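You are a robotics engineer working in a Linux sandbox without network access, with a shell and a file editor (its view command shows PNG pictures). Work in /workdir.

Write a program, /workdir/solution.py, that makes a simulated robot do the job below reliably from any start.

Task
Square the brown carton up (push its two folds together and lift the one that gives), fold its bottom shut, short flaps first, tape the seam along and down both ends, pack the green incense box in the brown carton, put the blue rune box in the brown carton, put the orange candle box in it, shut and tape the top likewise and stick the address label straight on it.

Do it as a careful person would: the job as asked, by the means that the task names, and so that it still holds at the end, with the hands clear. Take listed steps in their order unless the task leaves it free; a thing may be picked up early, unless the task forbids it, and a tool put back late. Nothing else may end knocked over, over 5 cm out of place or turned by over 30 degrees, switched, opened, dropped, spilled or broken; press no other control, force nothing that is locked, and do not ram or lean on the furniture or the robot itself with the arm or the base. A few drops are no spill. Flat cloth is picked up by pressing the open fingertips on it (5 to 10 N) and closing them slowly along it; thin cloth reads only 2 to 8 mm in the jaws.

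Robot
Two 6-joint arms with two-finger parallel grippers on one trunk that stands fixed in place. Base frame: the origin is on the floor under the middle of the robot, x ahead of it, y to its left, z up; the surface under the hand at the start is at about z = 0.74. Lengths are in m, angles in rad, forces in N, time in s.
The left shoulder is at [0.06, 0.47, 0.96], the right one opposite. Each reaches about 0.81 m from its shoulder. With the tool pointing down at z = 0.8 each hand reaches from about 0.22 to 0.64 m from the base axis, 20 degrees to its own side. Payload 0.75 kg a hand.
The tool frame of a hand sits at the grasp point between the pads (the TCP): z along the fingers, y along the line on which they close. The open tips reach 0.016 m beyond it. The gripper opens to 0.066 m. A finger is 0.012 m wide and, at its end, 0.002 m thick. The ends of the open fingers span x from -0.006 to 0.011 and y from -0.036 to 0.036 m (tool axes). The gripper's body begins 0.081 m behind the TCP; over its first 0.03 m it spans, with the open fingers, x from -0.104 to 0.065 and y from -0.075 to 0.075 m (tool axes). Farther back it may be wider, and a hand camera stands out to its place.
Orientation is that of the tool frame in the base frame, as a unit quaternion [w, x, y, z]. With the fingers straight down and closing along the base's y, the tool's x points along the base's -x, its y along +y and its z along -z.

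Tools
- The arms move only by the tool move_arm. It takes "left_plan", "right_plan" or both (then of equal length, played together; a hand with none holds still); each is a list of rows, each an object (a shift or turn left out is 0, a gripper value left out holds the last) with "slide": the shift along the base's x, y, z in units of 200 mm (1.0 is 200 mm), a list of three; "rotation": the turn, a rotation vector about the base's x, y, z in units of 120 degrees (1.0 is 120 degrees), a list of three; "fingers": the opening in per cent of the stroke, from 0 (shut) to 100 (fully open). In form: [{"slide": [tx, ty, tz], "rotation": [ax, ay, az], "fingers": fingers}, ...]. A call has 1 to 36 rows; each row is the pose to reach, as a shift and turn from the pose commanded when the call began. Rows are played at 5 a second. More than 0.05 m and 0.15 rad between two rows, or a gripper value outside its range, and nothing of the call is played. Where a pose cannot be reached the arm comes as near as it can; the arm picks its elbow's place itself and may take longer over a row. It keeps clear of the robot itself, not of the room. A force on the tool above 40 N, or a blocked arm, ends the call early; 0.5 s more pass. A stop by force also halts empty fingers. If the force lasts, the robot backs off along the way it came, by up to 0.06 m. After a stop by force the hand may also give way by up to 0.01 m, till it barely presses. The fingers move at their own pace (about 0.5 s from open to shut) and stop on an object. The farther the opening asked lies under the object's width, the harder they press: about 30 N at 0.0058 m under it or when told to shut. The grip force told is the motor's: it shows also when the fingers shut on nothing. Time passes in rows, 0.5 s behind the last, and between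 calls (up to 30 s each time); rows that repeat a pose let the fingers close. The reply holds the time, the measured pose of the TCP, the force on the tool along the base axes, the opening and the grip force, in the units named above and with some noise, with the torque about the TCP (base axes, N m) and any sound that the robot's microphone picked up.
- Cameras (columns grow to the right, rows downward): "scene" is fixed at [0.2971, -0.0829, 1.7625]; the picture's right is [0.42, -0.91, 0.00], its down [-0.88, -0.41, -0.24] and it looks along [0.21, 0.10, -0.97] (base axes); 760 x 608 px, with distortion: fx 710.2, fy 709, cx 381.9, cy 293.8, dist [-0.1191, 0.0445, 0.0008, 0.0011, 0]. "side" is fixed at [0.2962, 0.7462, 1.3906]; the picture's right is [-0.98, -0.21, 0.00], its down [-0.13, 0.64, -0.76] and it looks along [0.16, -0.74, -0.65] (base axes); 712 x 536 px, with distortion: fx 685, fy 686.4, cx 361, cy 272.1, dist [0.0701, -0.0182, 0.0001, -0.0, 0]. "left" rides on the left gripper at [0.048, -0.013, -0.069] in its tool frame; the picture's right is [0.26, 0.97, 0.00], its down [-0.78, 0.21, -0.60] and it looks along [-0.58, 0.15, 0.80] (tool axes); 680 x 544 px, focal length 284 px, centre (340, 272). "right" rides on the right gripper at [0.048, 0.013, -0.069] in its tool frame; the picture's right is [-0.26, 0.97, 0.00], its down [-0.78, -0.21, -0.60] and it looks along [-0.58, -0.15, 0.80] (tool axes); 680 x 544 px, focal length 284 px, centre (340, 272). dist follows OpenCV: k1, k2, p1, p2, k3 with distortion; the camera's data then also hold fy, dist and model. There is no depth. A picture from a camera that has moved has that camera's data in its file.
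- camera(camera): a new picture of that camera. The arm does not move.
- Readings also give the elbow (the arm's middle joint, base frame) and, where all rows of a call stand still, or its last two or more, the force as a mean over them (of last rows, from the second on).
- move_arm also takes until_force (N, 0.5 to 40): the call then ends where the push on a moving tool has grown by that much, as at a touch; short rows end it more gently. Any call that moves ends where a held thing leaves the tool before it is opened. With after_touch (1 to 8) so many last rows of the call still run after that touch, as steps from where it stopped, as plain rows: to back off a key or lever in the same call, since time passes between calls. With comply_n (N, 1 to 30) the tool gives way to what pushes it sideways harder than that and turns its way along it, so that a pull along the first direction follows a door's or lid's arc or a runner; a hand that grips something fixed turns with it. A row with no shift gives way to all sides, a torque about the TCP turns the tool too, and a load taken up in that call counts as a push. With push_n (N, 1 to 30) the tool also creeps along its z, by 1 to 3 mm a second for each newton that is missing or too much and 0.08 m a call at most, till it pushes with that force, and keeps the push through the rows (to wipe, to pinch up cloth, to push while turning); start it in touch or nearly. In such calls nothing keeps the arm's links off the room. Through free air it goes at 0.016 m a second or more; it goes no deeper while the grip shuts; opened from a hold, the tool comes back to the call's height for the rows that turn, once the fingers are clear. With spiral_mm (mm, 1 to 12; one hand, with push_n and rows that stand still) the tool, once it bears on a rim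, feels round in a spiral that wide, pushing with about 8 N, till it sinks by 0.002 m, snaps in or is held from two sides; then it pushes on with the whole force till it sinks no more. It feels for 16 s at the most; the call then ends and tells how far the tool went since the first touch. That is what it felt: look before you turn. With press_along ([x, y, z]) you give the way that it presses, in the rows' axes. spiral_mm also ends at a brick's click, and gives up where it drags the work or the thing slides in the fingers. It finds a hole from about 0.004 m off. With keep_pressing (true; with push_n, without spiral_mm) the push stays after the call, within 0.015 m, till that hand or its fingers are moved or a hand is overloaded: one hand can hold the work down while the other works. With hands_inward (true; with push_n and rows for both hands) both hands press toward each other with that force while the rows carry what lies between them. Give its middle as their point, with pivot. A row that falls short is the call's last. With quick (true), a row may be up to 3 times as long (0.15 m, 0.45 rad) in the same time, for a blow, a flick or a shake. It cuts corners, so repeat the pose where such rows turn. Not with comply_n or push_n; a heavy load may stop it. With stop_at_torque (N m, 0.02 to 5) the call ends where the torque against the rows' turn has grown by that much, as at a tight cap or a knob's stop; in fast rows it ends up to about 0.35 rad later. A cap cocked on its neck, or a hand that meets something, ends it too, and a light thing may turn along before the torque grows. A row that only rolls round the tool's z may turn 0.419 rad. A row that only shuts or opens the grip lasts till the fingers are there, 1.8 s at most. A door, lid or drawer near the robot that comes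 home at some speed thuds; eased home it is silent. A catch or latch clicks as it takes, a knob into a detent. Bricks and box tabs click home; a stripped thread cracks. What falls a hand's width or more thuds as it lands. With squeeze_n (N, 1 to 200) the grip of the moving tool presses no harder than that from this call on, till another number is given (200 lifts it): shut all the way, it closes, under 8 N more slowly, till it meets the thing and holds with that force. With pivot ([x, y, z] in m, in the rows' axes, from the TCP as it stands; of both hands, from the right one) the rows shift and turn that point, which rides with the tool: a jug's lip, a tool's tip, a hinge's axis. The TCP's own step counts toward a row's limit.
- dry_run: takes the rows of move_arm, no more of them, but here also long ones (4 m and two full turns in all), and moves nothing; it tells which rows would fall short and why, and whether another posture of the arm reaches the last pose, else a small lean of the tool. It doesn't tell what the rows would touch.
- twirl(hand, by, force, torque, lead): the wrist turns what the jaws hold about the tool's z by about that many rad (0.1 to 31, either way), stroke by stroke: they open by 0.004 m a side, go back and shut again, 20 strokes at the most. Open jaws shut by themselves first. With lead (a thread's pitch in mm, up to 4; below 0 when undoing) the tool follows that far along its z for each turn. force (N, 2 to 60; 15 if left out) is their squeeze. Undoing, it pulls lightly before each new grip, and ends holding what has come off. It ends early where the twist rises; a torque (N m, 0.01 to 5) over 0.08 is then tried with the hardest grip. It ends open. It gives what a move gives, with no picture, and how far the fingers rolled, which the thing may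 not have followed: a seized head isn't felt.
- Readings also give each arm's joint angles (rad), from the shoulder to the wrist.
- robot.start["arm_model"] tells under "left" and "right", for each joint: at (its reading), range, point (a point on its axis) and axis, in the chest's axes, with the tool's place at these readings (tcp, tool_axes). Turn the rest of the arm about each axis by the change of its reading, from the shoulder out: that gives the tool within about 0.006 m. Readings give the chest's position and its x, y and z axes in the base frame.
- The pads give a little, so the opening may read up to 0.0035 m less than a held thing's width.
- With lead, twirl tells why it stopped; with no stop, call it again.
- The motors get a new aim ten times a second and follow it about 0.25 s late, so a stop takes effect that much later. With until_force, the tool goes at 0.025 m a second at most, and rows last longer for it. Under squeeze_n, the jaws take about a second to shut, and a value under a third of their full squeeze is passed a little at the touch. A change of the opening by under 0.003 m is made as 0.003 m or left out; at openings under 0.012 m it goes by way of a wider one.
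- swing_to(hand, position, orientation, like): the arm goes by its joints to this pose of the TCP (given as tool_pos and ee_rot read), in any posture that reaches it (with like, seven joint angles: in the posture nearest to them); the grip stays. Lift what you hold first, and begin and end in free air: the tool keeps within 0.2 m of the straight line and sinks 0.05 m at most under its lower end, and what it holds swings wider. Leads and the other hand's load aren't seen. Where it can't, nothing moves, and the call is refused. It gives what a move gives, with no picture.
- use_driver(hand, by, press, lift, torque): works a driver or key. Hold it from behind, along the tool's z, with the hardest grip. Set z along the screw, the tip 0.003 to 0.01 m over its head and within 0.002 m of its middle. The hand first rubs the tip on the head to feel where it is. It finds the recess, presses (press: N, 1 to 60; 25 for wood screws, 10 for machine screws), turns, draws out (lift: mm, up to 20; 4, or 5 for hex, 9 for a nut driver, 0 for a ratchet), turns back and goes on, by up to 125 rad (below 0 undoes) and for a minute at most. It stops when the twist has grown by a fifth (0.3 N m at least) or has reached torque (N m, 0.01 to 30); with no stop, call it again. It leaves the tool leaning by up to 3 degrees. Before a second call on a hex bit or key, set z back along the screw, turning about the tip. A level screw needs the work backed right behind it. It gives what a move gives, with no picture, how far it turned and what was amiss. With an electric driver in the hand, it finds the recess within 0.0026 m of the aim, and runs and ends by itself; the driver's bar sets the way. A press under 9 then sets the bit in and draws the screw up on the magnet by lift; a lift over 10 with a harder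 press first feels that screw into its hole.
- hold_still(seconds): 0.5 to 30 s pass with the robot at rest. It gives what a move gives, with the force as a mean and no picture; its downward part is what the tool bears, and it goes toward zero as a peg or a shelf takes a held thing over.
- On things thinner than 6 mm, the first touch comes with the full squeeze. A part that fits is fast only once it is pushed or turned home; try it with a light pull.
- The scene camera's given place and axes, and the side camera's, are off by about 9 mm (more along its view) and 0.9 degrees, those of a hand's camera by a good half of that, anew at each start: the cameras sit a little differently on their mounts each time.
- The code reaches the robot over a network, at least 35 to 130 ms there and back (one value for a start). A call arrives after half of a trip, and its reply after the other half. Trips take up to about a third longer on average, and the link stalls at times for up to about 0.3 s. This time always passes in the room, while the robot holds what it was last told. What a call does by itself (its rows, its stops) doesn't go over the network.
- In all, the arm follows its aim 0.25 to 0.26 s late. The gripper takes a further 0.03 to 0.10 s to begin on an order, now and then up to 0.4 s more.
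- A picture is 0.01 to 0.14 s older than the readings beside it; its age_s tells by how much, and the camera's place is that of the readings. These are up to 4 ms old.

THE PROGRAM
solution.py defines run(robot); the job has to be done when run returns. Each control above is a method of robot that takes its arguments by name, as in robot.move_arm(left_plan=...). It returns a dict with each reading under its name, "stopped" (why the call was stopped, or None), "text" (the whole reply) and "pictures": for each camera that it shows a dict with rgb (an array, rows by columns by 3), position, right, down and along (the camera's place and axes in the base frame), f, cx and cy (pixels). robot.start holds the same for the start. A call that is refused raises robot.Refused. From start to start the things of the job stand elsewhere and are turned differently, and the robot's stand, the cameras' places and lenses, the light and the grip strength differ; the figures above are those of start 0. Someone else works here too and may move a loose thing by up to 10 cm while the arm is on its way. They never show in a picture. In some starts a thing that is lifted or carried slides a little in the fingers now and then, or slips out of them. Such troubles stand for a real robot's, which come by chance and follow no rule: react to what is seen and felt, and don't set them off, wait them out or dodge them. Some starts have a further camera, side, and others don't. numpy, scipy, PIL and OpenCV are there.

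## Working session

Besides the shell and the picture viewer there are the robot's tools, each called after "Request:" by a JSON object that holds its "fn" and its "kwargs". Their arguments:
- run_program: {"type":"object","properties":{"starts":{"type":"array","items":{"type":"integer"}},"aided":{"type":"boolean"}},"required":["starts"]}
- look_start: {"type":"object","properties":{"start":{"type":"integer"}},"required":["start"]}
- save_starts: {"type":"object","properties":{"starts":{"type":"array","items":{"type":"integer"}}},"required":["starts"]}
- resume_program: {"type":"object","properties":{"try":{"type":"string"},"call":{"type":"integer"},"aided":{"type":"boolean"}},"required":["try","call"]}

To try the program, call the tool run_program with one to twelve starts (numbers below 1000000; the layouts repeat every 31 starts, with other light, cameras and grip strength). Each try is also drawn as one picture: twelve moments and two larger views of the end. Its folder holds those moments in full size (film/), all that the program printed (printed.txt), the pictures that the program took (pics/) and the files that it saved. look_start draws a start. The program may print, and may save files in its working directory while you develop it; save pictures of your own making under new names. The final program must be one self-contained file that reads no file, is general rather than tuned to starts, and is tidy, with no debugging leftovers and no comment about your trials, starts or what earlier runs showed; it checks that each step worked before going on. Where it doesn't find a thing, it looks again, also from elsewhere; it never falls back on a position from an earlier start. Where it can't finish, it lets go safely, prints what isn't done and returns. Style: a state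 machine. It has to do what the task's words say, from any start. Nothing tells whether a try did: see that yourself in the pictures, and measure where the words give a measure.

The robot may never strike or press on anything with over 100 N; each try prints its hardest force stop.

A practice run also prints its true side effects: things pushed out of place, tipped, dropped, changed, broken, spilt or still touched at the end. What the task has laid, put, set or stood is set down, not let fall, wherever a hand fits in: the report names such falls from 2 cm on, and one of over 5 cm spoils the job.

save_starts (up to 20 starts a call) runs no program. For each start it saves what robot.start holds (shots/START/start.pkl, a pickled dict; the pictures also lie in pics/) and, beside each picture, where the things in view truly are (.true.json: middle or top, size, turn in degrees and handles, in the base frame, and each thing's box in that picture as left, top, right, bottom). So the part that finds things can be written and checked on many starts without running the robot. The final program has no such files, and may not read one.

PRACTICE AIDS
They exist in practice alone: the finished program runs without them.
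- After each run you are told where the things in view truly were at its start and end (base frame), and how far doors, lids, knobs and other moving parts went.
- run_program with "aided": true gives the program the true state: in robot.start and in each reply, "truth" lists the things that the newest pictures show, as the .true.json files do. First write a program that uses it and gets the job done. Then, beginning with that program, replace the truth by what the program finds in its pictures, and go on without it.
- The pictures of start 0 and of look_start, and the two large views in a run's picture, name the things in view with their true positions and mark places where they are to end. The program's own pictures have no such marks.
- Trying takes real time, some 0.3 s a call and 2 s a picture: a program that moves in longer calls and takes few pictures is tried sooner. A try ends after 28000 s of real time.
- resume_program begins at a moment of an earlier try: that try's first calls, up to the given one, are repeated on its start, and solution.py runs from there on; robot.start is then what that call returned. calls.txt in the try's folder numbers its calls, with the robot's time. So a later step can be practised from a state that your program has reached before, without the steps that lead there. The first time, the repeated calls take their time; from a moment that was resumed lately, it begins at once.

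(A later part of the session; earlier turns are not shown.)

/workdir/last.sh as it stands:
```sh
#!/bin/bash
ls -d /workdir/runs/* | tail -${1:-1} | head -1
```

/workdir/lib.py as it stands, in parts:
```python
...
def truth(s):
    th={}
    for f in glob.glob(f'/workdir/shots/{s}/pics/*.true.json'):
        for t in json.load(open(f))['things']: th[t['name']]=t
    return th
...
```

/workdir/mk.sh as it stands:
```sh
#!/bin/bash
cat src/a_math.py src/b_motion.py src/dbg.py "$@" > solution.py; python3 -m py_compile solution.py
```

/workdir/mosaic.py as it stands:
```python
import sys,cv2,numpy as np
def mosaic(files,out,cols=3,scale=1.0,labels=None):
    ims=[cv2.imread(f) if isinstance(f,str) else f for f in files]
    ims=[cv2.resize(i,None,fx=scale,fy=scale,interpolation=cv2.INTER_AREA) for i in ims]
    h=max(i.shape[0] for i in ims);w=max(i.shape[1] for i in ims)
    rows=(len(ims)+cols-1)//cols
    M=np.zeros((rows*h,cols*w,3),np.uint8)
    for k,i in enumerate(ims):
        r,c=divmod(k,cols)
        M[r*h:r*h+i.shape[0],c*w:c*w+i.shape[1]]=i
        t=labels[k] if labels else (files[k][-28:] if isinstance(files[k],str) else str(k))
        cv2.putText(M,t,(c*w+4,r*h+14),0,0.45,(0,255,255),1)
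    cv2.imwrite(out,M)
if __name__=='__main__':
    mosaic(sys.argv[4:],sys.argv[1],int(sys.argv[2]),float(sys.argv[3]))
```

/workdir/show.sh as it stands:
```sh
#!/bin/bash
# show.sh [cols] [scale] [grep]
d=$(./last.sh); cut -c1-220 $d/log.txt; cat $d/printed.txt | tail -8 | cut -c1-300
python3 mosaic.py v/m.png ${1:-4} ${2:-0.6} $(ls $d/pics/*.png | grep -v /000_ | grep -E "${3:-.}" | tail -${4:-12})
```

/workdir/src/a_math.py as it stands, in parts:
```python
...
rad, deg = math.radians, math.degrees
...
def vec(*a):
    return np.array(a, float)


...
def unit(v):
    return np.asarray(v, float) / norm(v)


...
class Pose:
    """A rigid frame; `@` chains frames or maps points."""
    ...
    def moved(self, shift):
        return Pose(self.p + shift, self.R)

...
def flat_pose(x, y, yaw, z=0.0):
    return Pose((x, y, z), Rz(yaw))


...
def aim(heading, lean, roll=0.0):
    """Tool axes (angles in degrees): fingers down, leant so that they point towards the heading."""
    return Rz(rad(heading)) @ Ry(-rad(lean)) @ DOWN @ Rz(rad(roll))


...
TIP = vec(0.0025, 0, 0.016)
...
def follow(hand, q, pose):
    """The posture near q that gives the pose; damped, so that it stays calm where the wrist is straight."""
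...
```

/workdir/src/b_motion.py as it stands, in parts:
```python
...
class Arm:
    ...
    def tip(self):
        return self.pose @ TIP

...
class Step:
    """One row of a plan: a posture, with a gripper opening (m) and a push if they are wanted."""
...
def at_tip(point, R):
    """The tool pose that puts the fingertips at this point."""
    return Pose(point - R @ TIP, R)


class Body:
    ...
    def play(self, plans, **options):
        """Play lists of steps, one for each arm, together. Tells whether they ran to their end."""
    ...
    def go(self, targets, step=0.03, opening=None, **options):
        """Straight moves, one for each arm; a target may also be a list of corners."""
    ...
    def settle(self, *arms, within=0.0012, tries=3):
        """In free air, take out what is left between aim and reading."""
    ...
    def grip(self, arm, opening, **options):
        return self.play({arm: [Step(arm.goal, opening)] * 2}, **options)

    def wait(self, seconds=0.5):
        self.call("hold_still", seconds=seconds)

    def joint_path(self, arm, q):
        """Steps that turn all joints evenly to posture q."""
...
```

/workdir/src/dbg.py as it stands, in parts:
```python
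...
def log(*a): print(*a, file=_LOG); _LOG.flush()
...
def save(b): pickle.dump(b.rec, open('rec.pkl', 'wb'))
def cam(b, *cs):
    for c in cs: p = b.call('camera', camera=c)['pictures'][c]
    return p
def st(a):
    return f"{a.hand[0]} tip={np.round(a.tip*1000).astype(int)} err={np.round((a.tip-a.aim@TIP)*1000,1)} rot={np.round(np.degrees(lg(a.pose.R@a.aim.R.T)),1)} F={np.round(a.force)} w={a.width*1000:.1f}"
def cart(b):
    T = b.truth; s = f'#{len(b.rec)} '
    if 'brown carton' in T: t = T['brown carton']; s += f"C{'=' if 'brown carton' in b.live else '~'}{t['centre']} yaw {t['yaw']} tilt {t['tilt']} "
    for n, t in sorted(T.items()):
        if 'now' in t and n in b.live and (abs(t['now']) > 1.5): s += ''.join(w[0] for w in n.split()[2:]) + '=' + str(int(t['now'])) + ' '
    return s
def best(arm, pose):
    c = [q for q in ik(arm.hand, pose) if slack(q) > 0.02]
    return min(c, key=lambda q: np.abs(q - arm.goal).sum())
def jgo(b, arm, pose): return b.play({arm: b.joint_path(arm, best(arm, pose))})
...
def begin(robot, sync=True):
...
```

View /workdir/v/z.png

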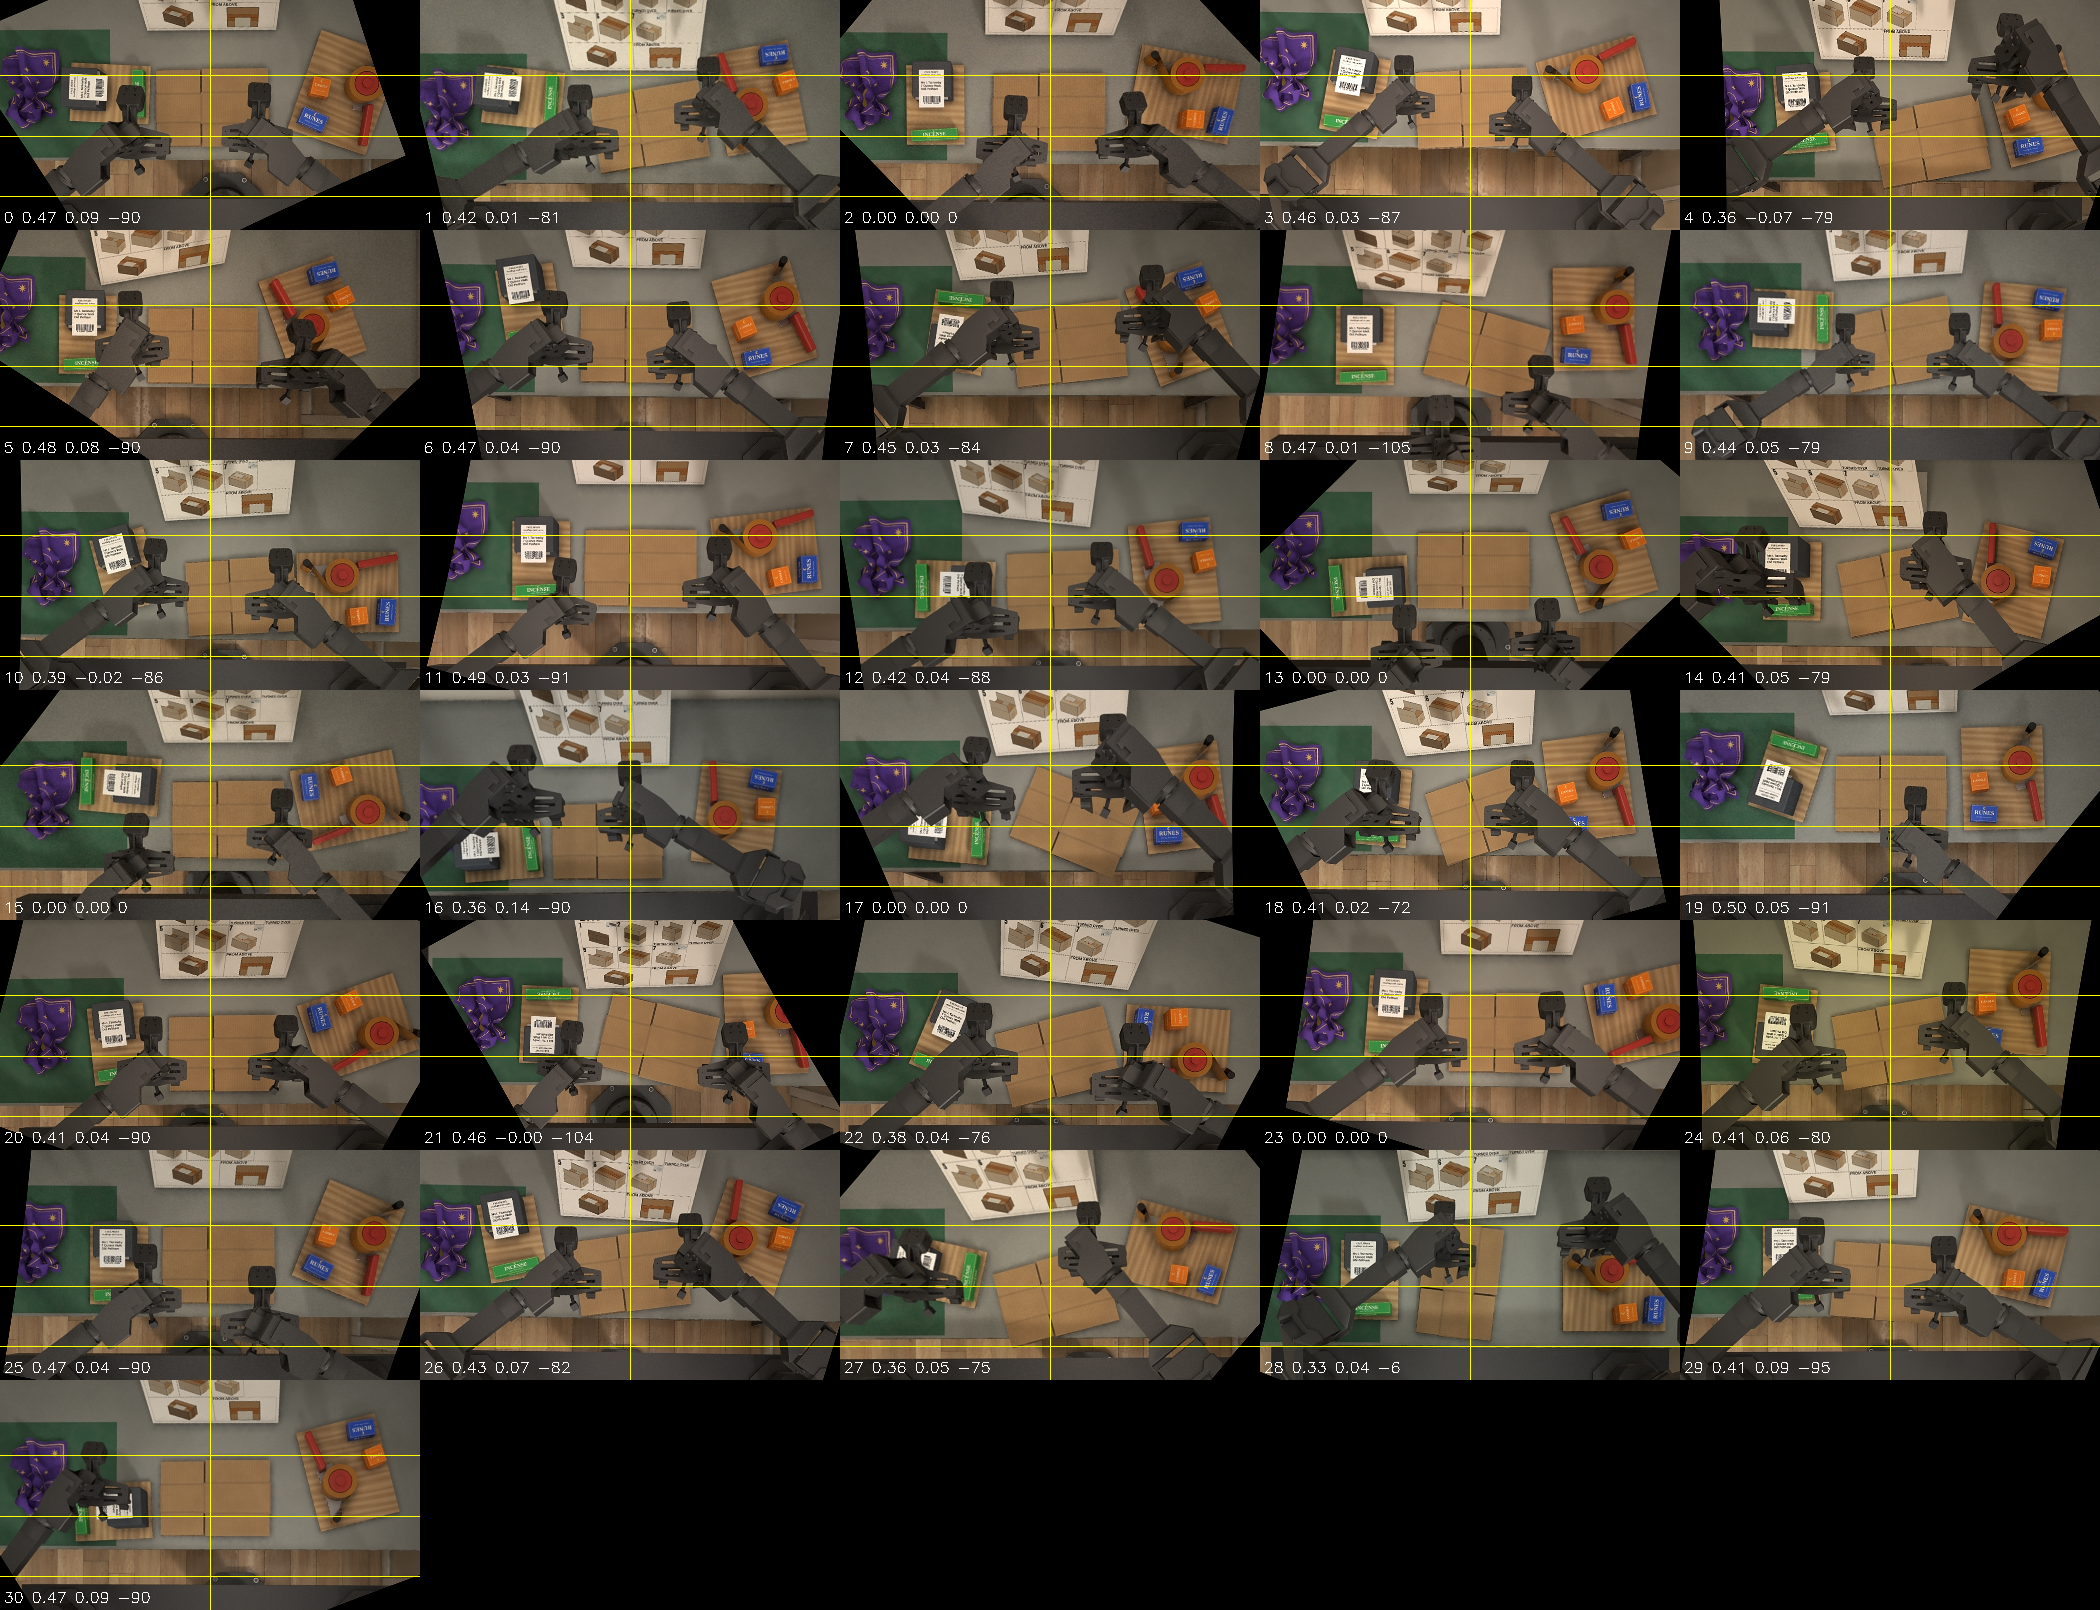

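```bash
cd /workdir && cat > ex/sq.py <<'EOF'
def cpose(b):
    t=b.truth['brown carton']; return flat_pose(t['centre'][0],t['centre'][1],rad(t['yaw']+90),0.74)
def rep(b,t): log(t,st(b.left)); log('   ',st(b.right)); log('   ',cart(b))
def pop(b):
    L,R=b.left,b.right
    x=0.465; yl=0.145; yp=-0.075; yr=-0.225
    RL=aim(-90,0); RR=aim(90,0)
    def to(l,r,step=0.03,**k): b.go({L:at_tip(vec(*l),RL),R:at_tip(vec(*r),RR)},step,**k)
    to((x,yl+0.025,0.82),(x,yr-0.025,0.82),opening=0.03); b.settle(L,R)
    to((x,yl+0.025,0.736),(x,yr-0.025,0.736),0.015)
    zl,zr=L.tip[2]+0.002,R.tip[2]+0.002
    to((x,yl+0.025,zl),(x,yr-0.025,zr)); b.settle(L,R)
    to((x,yl+0.003,zl),(x,yr-0.002,zr),0.005); cam(b,'side')
    for th in (10,20,35,50):
        sh=0.06*min(1,max(0,th-20)/50)
        RL=aim(-90,50*min(1,max(0,th-20)/50)); RR=aim(90,30*min(1,max(0,th-20)/50))
        r=0.15 if th<40 else 0.13
        to((x,yl+0.003-sh,zl+0.003*(th>30)),(x,yp-sh-r*math.cos(rad(th))-0.002,zr+0.11*math.sin(rad(th))),0.006)
        log(th,cart(b))
    b.go({R:R.aim.moved(vec(0,-0.06,0)),L:L.aim.moved(vec(0,0.01,0.01))},0.01)
    cam(b,'side'); log('free',cart(b))
EOF
cat > ex/e10.py <<'EOF'
def run(robot):
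    b=begin(robot); L,R=b.left,b.right
    pop(b)
    C=cpose(b); RP=aim(-15,50,-90)
    b.go({L:L.aim.moved(Z*0.12)}); 
    jgo(b,L,at_tip(C@vec(-0.16,0.03,0.12),RP)); b.go({L:at_tip(C@vec(-0.15,0.02,0.04),RP)},opening=0); b.settle(L)
    b.go({L:[at_tip(C@vec(-0.108,0.02,0.015),RP),at_tip(C@vec(-0.108,0.02,-0.008),RP)]},0.008); cam(b,'side'); rep(b,'pin')
    C=cpose(b)
    def wall(th,r=0.11,off=0.0): 
        t=rad(th); return at_tip(C@vec(-0.02,-0.11-r*math.cos(t)-off*math.sin(t),0.003+r*math.sin(t)-off*math.cos(t)),aim(90,45))
    b.go({R:wall(25)},0.02); last=25
    for th in(70,90,105,120,135):
        b.go({R:[wall(a) for a in range(last+5,th+1,5)]},0.012); rep(b,th); cam(b,'side')
        last=th-50
        b.go({R:[wall(a) for a in range(th-5,last-1,-5)]},0.012); log(' free',cart(b)); b.wait(8); log(' later',cart(b))
    cam(b,'side')
    save(b)
EOF
./mk.sh ex/sq.py ex/e10.py
```

```text
(no output)
```

Request:
{"fn": "run_program", "kwargs": {"starts": [6], "aided": true}}

```text
start 6: the program ran to its end; ended at 108 s after 48 calls; force stops 0; side effects: order carton left bottom is still touched; picture: runs/014_start6/film.png
truly, at the start (base frame, m): brown carton middle [0.465, 0.035, 0.742], turned -90.0 degrees; green incense box middle [0.488, 0.293, 0.762], turned -78.0 degrees; brown carton inside top [0.42, 0.035, 0.818], turned -90.0 degrees; blue rune box middle [0.417, -0.432, 0.765], turned -78.0 degrees; orange candle box middle [0.508, -0.388, 0.774], turned -67.0 degrees; address label middle [0.622, 0.315, 0.824], turned -81.0 degrees; brown carton back bottom flap middle [0.376, -0.115, 0.751], turned to 0.0 degrees (shut 90.0, open 0.0); brown carton left bottom flap middle [0.38, 0.07, 0.748], turned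 to 0.0 degrees (shut 90.0, open 0.0); brown carton front bottom flap middle [0.376, 0.035, 0.742], turned to 0.0 degrees (shut 90.0, open 0.0); brown carton back wall middle [0.465, -0.115, 0.751], turned to 178.0 degrees (shut 90.0, open 0.0); brown carton left wall middle [0.465, 0.07, 0.748], turned to 2.0 degrees (shut 90.0, open 0.0); brown carton left top flap middle [0.55, 0.07, 0.748], turned to 0.0 degrees (shut 90.0, open 0.0); brown carton back top flap middle [0.554, -0.115, 0.751], turned to 0.0 degrees (shut 90.0, open 0.0); brown carton front top flap middle [0.554, 0.035, 0.742], turned to 0.0 degrees (shut 90.0, open 0.0); order board middle [0.587, 0.309, 0.744], turned -81.0 degrees
truly, at the end (base frame, m): brown carton middle [0.467, 0.007, 0.742], turned -90.0 degrees; green incense box middle [0.488, 0.293, 0.762], turned -78.0 degrees; brown carton inside top [0.422, 0.007, 0.818], turned -90.0 degrees; blue rune box middle [0.417, -0.432, 0.765], turned -78.0 degrees; orange candle box middle [0.508, -0.388, 0.774], turned -67.0 degrees; address label middle [0.622, 0.315, 0.824], turned -81.0 degrees; brown carton left bottom flap middle [0.382, 0.042, 0.748], turned to 0.5 degrees (shut 90.0, open 0.0); brown carton front bottom flap middle [0.378, 0.007, 0.742], turned to -0.1 degrees (shut 90.0, open 0.0); brown carton left wall middle [0.467, 0.042, 0.748], turned to 2.0 degrees (shut 90.0, open 0.0); brown carton back wall middle [0.467, -0.143, 0.751], turned to 178.0 degrees (shut 90.0, open 0.0); brown carton back bottom flap middle [0.379, -0.143, 0.751], turned to 0.3 degrees (shut 90.0, open 0.0); brown carton back top flap middle [0.556, -0.142, 0.751], turned to 0.1 degrees (shut 90.0, open 0.0); brown carton left top flap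 middle [0.552, 0.043, 0.748], turned to 0.0 degrees (shut 90.0, open 0.0); brown carton front top flap middle [0.556, 0.008, 0.742], turned to 0.3 degrees (shut 90.0, open 0.0); order board middle [0.587, 0.309, 0.744], turned -81.0 degrees; carton leaflet middle [0.815, -0.04, 0.873], turned -90.0 degrees
truly, parts that move: brown carton back bottom flap turns from 90 (shut) to 0 (open) degrees: 0 at the start, 0 to 0.3 on the way, 0.3 at the end; brown carton left bottom flap turns from 90 (shut) to 0 (open) degrees: 0 at the start, 0 to 0.5 on the way, 0.5 at the end; brown carton front bottom flap turns from 90 (shut) to 0 (open) degrees: 0 at the start, -0.1 to 0 on the way, -0.1 at the end; brown carton back wall turns from 90 (shut) to 0 (open) degrees: 178 at the start, 177.9 to 178 on the way, 178 at the end; brown carton left wall turns from 90 (shut) to 0 (open) degrees: 2 at the start, 2 to 2.1 on the way, 2 at the end; brown carton left top flap turns from 90 (shut) to 0 (open) degrees: 0 at the start, 0 to 0 on the way, 0 at the end; brown carton back top flap turns from 90 (shut) to 0 (open) degrees: 0 at the start, 0 to 0.1 on the way, 0.1 at the end; brown carton front top flap turns from 90 (shut) to 0 (open) degrees: 0 at the start, 0 to 0.4 on the way, 0.3 at the end
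```

```bash
cd /workdir && ./show.sh 4 0.65 side 8
```

```text
10 #14 C~[0.466, 0.037, 0.742] yaw -90.0 tilt 0 bw=178 lw=2 
20 #15 C~[0.466, 0.037, 0.742] yaw -90.0 tilt 0 bw=178 lw=2 
35 #16 C~[0.466, 0.037, 0.742] yaw -90.0 tilt 0 bw=178 lw=2 
50 #17 C~[0.466, 0.037, 0.742] yaw -90.0 tilt 0 bw=177 lw=2 
free #19 C~[0.466, 0.037, 0.742] yaw -90.0 tilt 0 bw=178 lw=2 
pin l tip=[364  51 748] err=[ 5.9 -6.3 15.9] rot=[-1.6 -1.6  0.1] F=[-6.  8. 18.] w=0.0
    r tip=[ 465 -257  825] err=[ 0.5 -0.2 -0.4] rot=[ 0.  -0.3  0.1] F=[ 6.  3. -2.] w=30.1
    #26 C=[0.466, 0.009, 0.742] yaw -90.0 tilt 0 bw=178 lw=2 
70 l tip=[364  50 748] err=[ 6.2 -6.7 15.9] rot=[-1.5 -1.9  0.1] F=[-6.  7. 18.] w=0.0
    r tip=[ 447 -139  845] err=[ 0.9 -0.  -1.7] rot=[-0.2 -0.4 -0. ] F=[-2. -2. -3.] w=30.1
    #28 C=[0.466, 0.009, 0.742] yaw -90.0 tilt 0 bw=178 lw=2 
 free #30 C=[0.466, 0.008, 0.742] yaw -90.0 tilt 0 bw=178 lw=2 
 later #31 C=[0.466, 0.008, 0.742] yaw -90.0 tilt 0 bw=178 lw=2 
90 l tip=[365  50 748] err=[ 6.7 -7.1 15.9] rot=[-1.7 -1.9  0.2] F=[-4.  4. 16.] w=0.0
    r tip=[ 447 -101  853] err=[ 1.1 -0.5  0.5] rot=[-0.1 -0.4 -0.1] F=[-7. -5.  1.] w=30.1
    #32 C=[0.466, 0.008, 0.742] yaw -90.0 tilt 0 bw=178 lw=2 
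 free #34 C=[0.466, 0.008, 0.742] yaw -90.0 tilt 0 bw=178 lw=2 
 later #35 C=[0.466, 0.008, 0.742] yaw -90.0 tilt 0 bw=178 lw=2 
105 l tip=[365  50 748] err=[ 7.  -7.3 15.9] rot=[-1.7 -1.9  0.2] F=[-3.  3. 15.] w=0.0
    r tip=[447 -73 849] err=[ 1.5 -0.2 -0.4] rot=[-0.2 -0.4  0.3] F=[-7. -5.  1.] w=30.1
    #36 C=[0.467, 0.008, 0.742] yaw -90.0 tilt 0 bw=178 lw=2 
 free #38 C=[0.467, 0.008, 0.742] yaw -90.0 tilt 0 bw=178 lw=2 
 later #39 C=[0.467, 0.008, 0.742] yaw -90.0 tilt 0 bw=178 lw=2 
120 l tip=[365  50 748] err=[ 7.2 -7.5 15.9] rot=[-1.7 -1.9  0.2] F=[-3.  2. 14.] w=0.0
    r tip=[446 -46 839] err=[-0.3 -0.4  0.4] rot=[-0.3 -0.4 -0. ] F=[-7. -6.  2.] w=30.1
    #40 C=[0.467, 0.008, 0.742] yaw -90.0 tilt 0 bw=178 lw=2 
 free #42 C=[0.467, 0.008, 0.742] yaw -90.0 tilt 0 bw=178 lw=2 
 later #43 C=[0.467, 0.007, 0.742] yaw -90.0 tilt 0 bw=178 lw=2 
135 l tip=[365  49 748] err=[ 7.2 -7.5 16. ] rot=[-1.7 -1.9  0.2] F=[-2.  1. 13.] w=0.0
    r tip=[446 -22 821] err=[0.3 0.8 0.5] rot=[ 0.2 -0.2 -0.2] F=[-6. -6.  2.] w=30.1
    #44 C=[0.467, 0.007, 0.742] yaw -90.0 tilt 0 bw=178 lw=2 
 free #46 C=[0.467, 0.007, 0.742] yaw -90.0 tilt 0 bw=178 lw=2 
 later #47 C=[0.467, 0.007, 0.742] yaw -90.0 tilt 0 bw=178 lw=2 
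```

View /workdir/v/m.png

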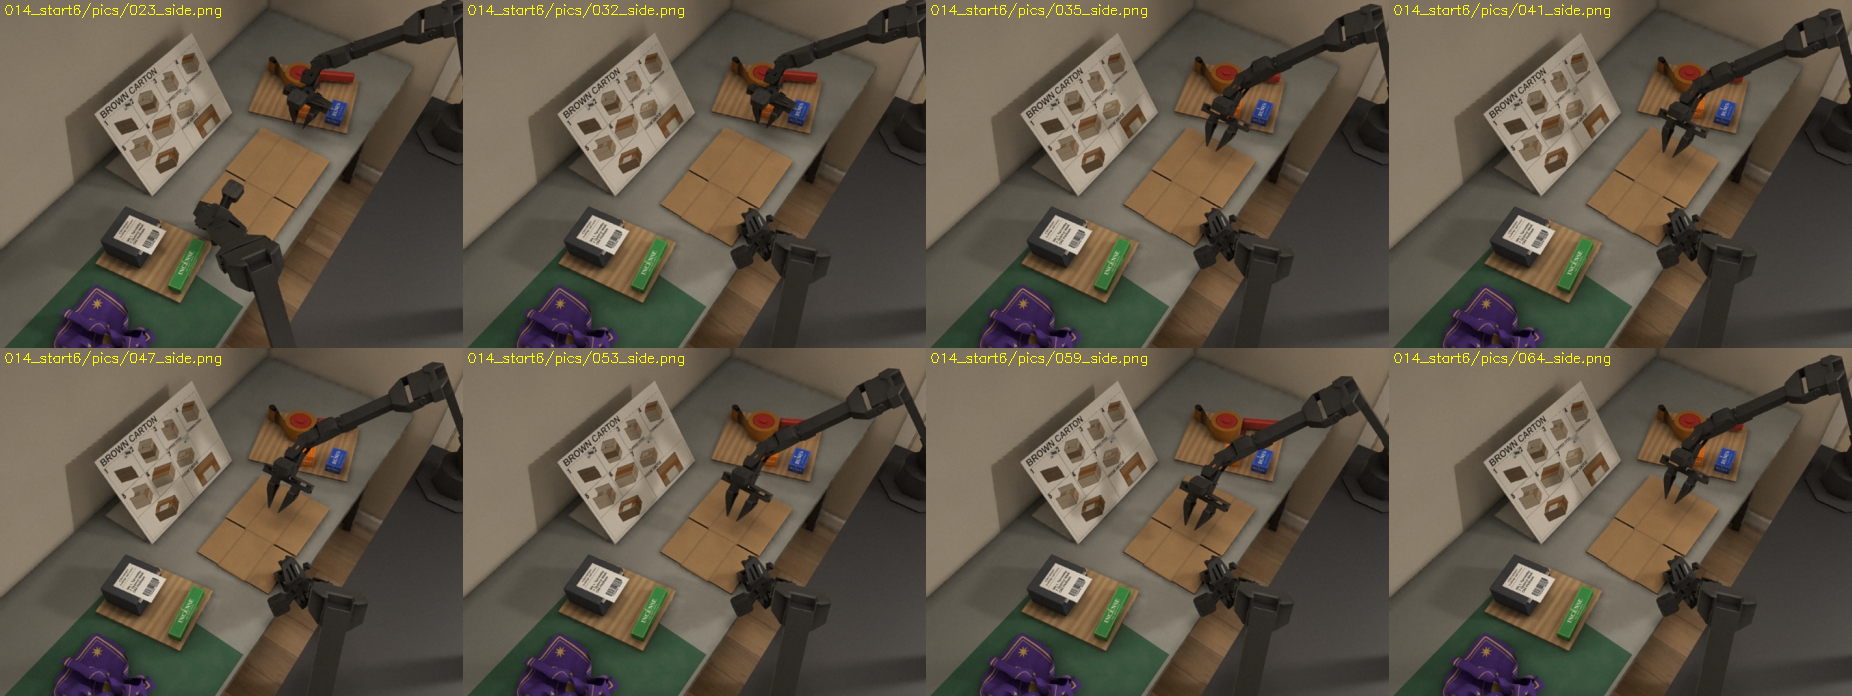

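```bash
cd /workdir && cat > ex/sq.py <<'EOF'
def cpose(b):
    t=b.truth['brown carton']; return flat_pose(t['centre'][0],t['centre'][1],rad(t['yaw']+90),0.74)
def rep(b,t): log(t,st(b.left)); log('   ',st(b.right)); log('   ',cart(b))
def pushes(b,plans,**k):
    """plans: {arm:[(pose,force,point)]}"""
    out={}
    for a,pl in plans.items():
        q=a.goal; out[a]=[]
        for pose,f,pt in pl:
            q=follow(a.hand,q,pose); out[a].append(Step(q,None,(f,pt)))
    return b.play(out,**k)
def square(b,C,upto=75):
    L,R=b.left,b.right
    RR=C.R@aim(90,30,-90); s=1 if RR[2,1]<0 else -1; LOW=vec(0.0025,s*0.033,0.016)
    def fork(p): return Pose(C@p-RR@LOW,RR)
    def block(p,lean): return at_tip(C@p,C.R@aim(-90,lean))
    b.play({R:b.joint_path(R,best(R,fork(vec(0,-0.275,0.1)))),L:b.joint_path(L,best(L,block(vec(0,0.135,0.1),10)))})
    b.go({R:fork(vec(0,-0.275,0.03)),L:block(vec(0,0.135,0.03),10)}); b.grip(L,0.03); b.settle(L,R); cam(b,'side')
    b.go({R:fork(vec(0,-0.272,0.002)),L:block(vec(0,0.125,0.001),10)},0.01); rep(b,'down')
    b.go({R:fork(vec(0,-0.256,0.002)),L:block(vec(0,0.117,0.000),10)},0.005); rep(b,'in')
    def at(th,lift,F,P=0):
        t=rad(th); Ky,Kz=-0.11-0.15*math.cos(t)-0.002*math.sin(t),0.005+0.15*math.sin(t)
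        z=max(0.002+lift,Kz-0.033); y=Ky+(Kz-z)/math.tan(max(t,rad(60)))
        d=C.R@unit(vec(0,0.11-Ky,-Kz))
        return (fork(vec(0,y,z)),d*F-Z*P,LOW),(block(vec(0,0.117,0.0),np.interp(th,[20,70],[10,45])),C.R@vec(0,-F*d[1],-4),TIP)
    def do(seq,name):
        a=[at(*x) for x in seq]; pushes(b,{R:[x[0] for x in a],L:[x[1] for x in a]}); rep(b,name)
    do([(2,0,f) for f in(2,4,6,8)],'press')
    do([(2,0.003*i,8+i) for i in range(1,5)],'lift'); cam(b,'side')
    do([(2+i,0.012,12+i) for i in range(1,5)],'more'); cam(b,'side')
    do([(th,0.012,16-(th-6)*0.2) for th in range(8,27,3)],'26'); cam(b,'side')
    do([(th,0.012,np.interp(th,[26,50],[12,6])) for th in range(29,51,3)],'50'); cam(b,'side')
    do([(th,0.012,np.interp(th,[50,75],[6,4])) for th in range(54,upto+1,3)],upto); cam(b,'side')
    return at
EOF
cat > ex/e10.py <<'EOF'
def run(robot):
    b=begin(robot); L,R=b.left,b.right
    at=square(b,flat_pose(0.465,0.035,0,0.74))
    pushes(b,{R:[at(75+i,0,4,2*i)[0] for i in range(1,5)]}); rep(b,'down')
    b.go({L:L.aim.moved(vec(0,0.05,0.1))},0.015); rep(b,'left gone'); cam(b,'side')
    last=80
    for th in(90,105,120):
        pushes(b,{R:[at(a,0,3,8)[0] for a in range(last,th+1,5)]}); rep(b,th); last=th
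    cam(b,'side')
    b.go({R:R.aim.moved(vec(0,-0.03,0.06))},0.008); rep(b,'free'); b.wait(10); rep(b,'later'); cam(b,'side')
    save(b)
EOF
./mk.sh ex/sq.py ex/e10.py
```

```text
(no output)
```

Request:
{"fn": "run_program", "kwargs": {"starts": [6], "aided": true}}

```text
start 6: the program ran to its end; ended at 47 s after 31 calls; force stops 0; side effects: none; picture: runs/015_start6/film.png
truly, at the start (base frame, m): brown carton middle [0.465, 0.035, 0.742], turned -90.0 degrees; green incense box middle [0.488, 0.293, 0.762], turned -78.0 degrees; brown carton inside top [0.42, 0.035, 0.818], turned -90.0 degrees; blue rune box middle [0.417, -0.432, 0.765], turned -78.0 degrees; orange candle box middle [0.508, -0.388, 0.774], turned -67.0 degrees; address label middle [0.622, 0.315, 0.824], turned -81.0 degrees; brown carton back bottom flap middle [0.376, -0.115, 0.751], turned to 0.0 degrees (shut 90.0, open 0.0); brown carton left bottom flap middle [0.38, 0.07, 0.748], turned to 0.0 degrees (shut 90.0, open 0.0); brown carton front bottom flap middle [0.376, 0.035, 0.742], turned to 0.0 degrees (shut 90.0, open 0.0); brown carton back wall middle [0.465, -0.115, 0.751], turned to 178.0 degrees (shut 90.0, open 0.0); brown carton left wall middle [0.465, 0.07, 0.748], turned to 2.0 degrees (shut 90.0, open 0.0); brown carton left top flap middle [0.55, 0.07, 0.748], turned to 0.0 degrees (shut 90.0, open 0.0); brown carton back top flap middle [0.554, -0.115, 0.751], turned to 0.0 degrees (shut 90.0, open 0.0); brown carton front top flap middle [0.554, 0.035, 0.742], turned to 0.0 degrees (shut 90.0, open 0.0); order board middle [0.587, 0.309, 0.744], turned -81.0 degrees
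truly, at the end (base frame, m): brown carton middle [0.451, -0.018, 0.742], turned -78.0 degrees; green incense box middle [0.488, 0.293, 0.762], turned -78.0 degrees; brown carton inside top [0.408, -0.027, 0.818], turned -78.0 degrees; blue rune box middle [0.417, -0.432, 0.765], turned -78.0 degrees; orange candle box middle [0.508, -0.388, 0.774], turned -67.0 degrees; address label middle [0.622, 0.315, 0.824], turned -81.0 degrees; brown carton left wall middle [0.444, 0.017, 0.748], turned to 2.0 degrees (shut 90.0, open 0.0); order board middle [0.587, 0.309, 0.744], turned -81.0 degrees; brown carton left top flap middle [0.527, 0.034, 0.748], turned to 0.0 degrees (shut 90.0, open 0.0); brown carton front top flap middle [0.538, 0.0, 0.742], turned to 0.1 degrees (shut 90.0, open 0.0); brown carton left bottom flap middle [0.361, 0.0, 0.748], turned to 0.0 degrees (shut 90.0, open 0.0); brown carton front bottom flap middle [0.364, -0.035, 0.742], turned to 0.1 degrees (shut 90.0, open 0.0); label feeder middle [0.647, 0.319, 0.786], turned -81.0 degrees; brown carton back wall middle [0.482, -0.164, 0.751], turned to 178.0 degrees (shut 90.0, open 0.0); brown carton back top flap middle [0.569, -0.147, 0.751], turned to 0.0 degrees (shut 90.0, open 0.0); brown carton back bottom flap middle [0.395, -0.182, 0.751], turned to 0.0 degrees (shut 90.0, open 0.0)
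truly, parts that move: brown carton back bottom flap turns from 90 (shut) to 0 (open) degrees: 0 at the start, 0 to 0 on the way, 0 at the end; brown carton left bottom flap turns from 90 (shut) to 0 (open) degrees: 0 at the start, 0 to 0 on the way, 0 at the end; brown carton front bottom flap turns from 90 (shut) to 0 (open) degrees: 0 at the start, 0 to 0.1 on the way, 0.1 at the end; brown carton back wall turns from 90 (shut) to 0 (open) degrees: 178 at the start, 174.7 to 178 on the way, 178 at the end; brown carton left wall turns from 90 (shut) to 0 (open) degrees: 2 at the start, 2 to 5.3 on the way, 2 at the end; brown carton left top flap turns from 90 (shut) to 0 (open) degrees: 0 at the start, 0 to 0 on the way, 0 at the end; brown carton back top flap turns from 90 (shut) to 0 (open) degrees: 0 at the start, 0 to 0 on the way, 0 at the end; brown carton front top flap turns from 90 (shut) to 0 (open) degrees: 0 at the start, 0 to 0.1 on the way, 0.1 at the end
```

```bash
cd /workdir && ./show.sh 4 0.65 side 8
```

```text
down l tip=[466 159 742] err=[ 0.5 -0.6  1.1] rot=[-0.4  0.1  0.3] F=[-6.  5.  3.] w=30.1
    r tip=[ 466 -207  762] err=[1.3 1.2 3.1] rot=[-0.1 -0.1 -0.1] F=[-6. -2.  3.] w=65.9
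    #9 C~[0.465, 0.035, 0.742] yaw -90.0 tilt 0 bw=178 lw=2 
in l tip=[465 154 741] err=[-0.1  1.7  0.5] rot=[-0.   0.1  0.3] F=[-6.  5.  2.] w=30.1
    r tip=[ 467 -194  761] err=[ 2.4 -1.4  2.7] rot=[-0.  -0.5 -0.3] F=[-6. -5.  2.] w=65.9
    #10 C~[0.465, 0.035, 0.742] yaw -90.0 tilt 0 bw=178 lw=2 
press l tip=[463 152 740] err=[-2.3 -0.3  0.1] rot=[-1.1  1.4  1.7] F=[-3. 22.  9.] w=30.1
    r tip=[ 472 -195  763] err=[ 6.6 -3.3  4.3] rot=[ 1.1  0.3 -2.6] F=[ -3. -22.   2.] w=66.1
    #11 C~[0.465, 0.035, 0.742] yaw -90.0 tilt 0 bw=178 lw=2 
12 STOP stopped in row 4 (left hand): the arm was blocked (hand on something outside); the commanded pose is now the measured one
lift l tip=[463 150 740] err=[0. 0. 0.] rot=[0. 0. 0.] F=[ 1. -1.  2.] w=29.8
    r tip=[ 470 -198  775] err=[0. 0. 0.] rot=[0. 0. 0.] F=[-1. -2. -0.] w=65.9
    #12 C~[0.465, 0.035, 0.742] yaw -90.0 tilt 0 bw=174 lw=5 
14 STOP stopped in row 5 (right hand): the arm was blocked (hand on something outside); the commanded pose is now the measured one
more l tip=[462 146 741] err=[0. 0. 0.] rot=[0. 0. 0.] F=[ 2. -1. -0.] w=30.1
    r tip=[ 485 -202  783] err=[0. 0. 0.] rot=[0. 0. 0.] F=[ 1.  0. -0.] w=65.9
    #14 C~[0.465, 0.035, 0.742] yaw -90.0 tilt 0 bw=178 lw=2 
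26 l tip=[429  85 757] err=[-36.1 -66.6  16.7] rot=[-6.6  1.1 -1. ] F=[ 7. -7. -4.] w=30.1
    r tip=[430 -96 815] err=[-34.7  66.9  21. ] rot=[6.3 2.2 1.4] F=[ 1. -1. -4.] w=65.9
    #16 C~[0.465, 0.035, 0.742] yaw -90.0 tilt 0 bw=178 lw=2 
50 l tip=[452 124 750] err=[-13.  -28.5  10.5] rot=[-1.8 -0.4 -1.4] F=[ 5. -3. -2.] w=30.1
    r tip=[445 -90 857] err=[-19.6  35.   13.5] rot=[3.6 1.  1.2] F=[ 0. -1. -5.] w=65.9
    #18 C~[0.465, 0.035, 0.742] yaw -90.0 tilt 0 bw=178 lw=2 
75 l tip=[457 137 746] err=[ -8.4 -14.9   6. ] rot=[-0.3 -0.5 -1.6] F=[ 1. -1.  4.] w=30.1
    r tip=[450 -56 884] err=[-15.4  22.2  10.4] rot=[2.2 0.6 1.3] F=[-8. -7.  0.] w=65.9
    #20 C=[0.451, -0.018, 0.742] yaw -78.0 tilt 0 bw=178 lw=2 
down l tip=[456 137 746] err=[ -8.5 -14.8   5.8] rot=[-0.3 -0.5 -1.6] F=[-1. -0.  2.] w=30.1
    r tip=[447 -58 868] err=[-17.7  12.2  -7.5] rot=[-0.8  0.9  2.4] F=[-7. -6.  1.] w=65.9
    #22 C=[0.451, -0.018, 0.742] yaw -78.0 tilt 0 bw=178 lw=2 
left gone l tip=[470 199 850] err=[ 5.  -3.4  9.6] rot=[-0.7 -1.1  0.5] F=[ 7. -3. -3.] w=30.1
    r tip=[448 -58 868] err=[-17.2  12.2  -7.5] rot=[-0.9  0.8  2.4] F=[-8. -7. -1.] w=65.9
    #23 C=[0.451, -0.018, 0.742] yaw -78.0 tilt 0 bw=178 lw=2 
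90 l tip=[470 199 850] err=[ 4.6 -3.2  9.5] rot=[-0.7 -1.   0.4] F=[ 6. -2. -4.] w=30.1
    r tip=[450 -40 870] err=[-14.8   8.1  -8.8] rot=[-1.3  0.3  2.5] F=[-8. -8.  0.] w=65.9
    #25 C=[0.451, -0.018, 0.742] yaw -78.0 tilt 0 bw=178 lw=2 
105 l tip=[469 199 850] err=[ 4.5 -3.1  9.6] rot=[-0.7 -1.   0.5] F=[ 6. -2. -4.] w=30.1
    r tip=[452 -12 864] err=[-13.1   6.2  -9.6] rot=[-1.8  0.1  2.2] F=[-8. -8. -1.] w=65.9
    #26 C=[0.451, -0.018, 0.742] yaw -78.0 tilt 0 bw=178 lw=2 
120 l tip=[469 199 850] err=[ 4.5 -3.   9.9] rot=[-0.7 -1.   0.5] F=[ 6. -2. -5.] w=30.1
    r tip=[451  12 847] err=[-14.1   4.5 -11.6] rot=[-1.9  0.1  2.2] F=[-10. -10.   1.] w=65.9
    #27 C=[0.451, -0.018, 0.742] yaw -78.0 tilt 0 bw=178 lw=2 
free l tip=[469 199 850] err=[ 4.4 -2.8 10.1] rot=[-0.7 -0.9  0.5] F=[ 5. -2. -3.] w=30.1
    r tip=[465 -17 925] err=[0.  5.  6.1] rot=[ 0.2 -0.5  0.4] F=[10.  8. -0.] w=65.9
    #29 C=[0.451, -0.018, 0.742] yaw -78.0 tilt 0 bw=178 lw=2 
later l tip=[470 200 851] err=[ 4.5 -2.1 11. ] rot=[-0.7 -1.   0.6] F=[ 4. -1. -4.] w=30.1
    r tip=[465 -18 926] err=[0.1 3.8 7.3] rot=[ 0.1 -0.6  0.3] F=[ 7.  5. -1.] w=65.9
    #30 C=[0.451, -0.018, 0.742] yaw -78.0 tilt 0 bw=178 lw=2 
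```

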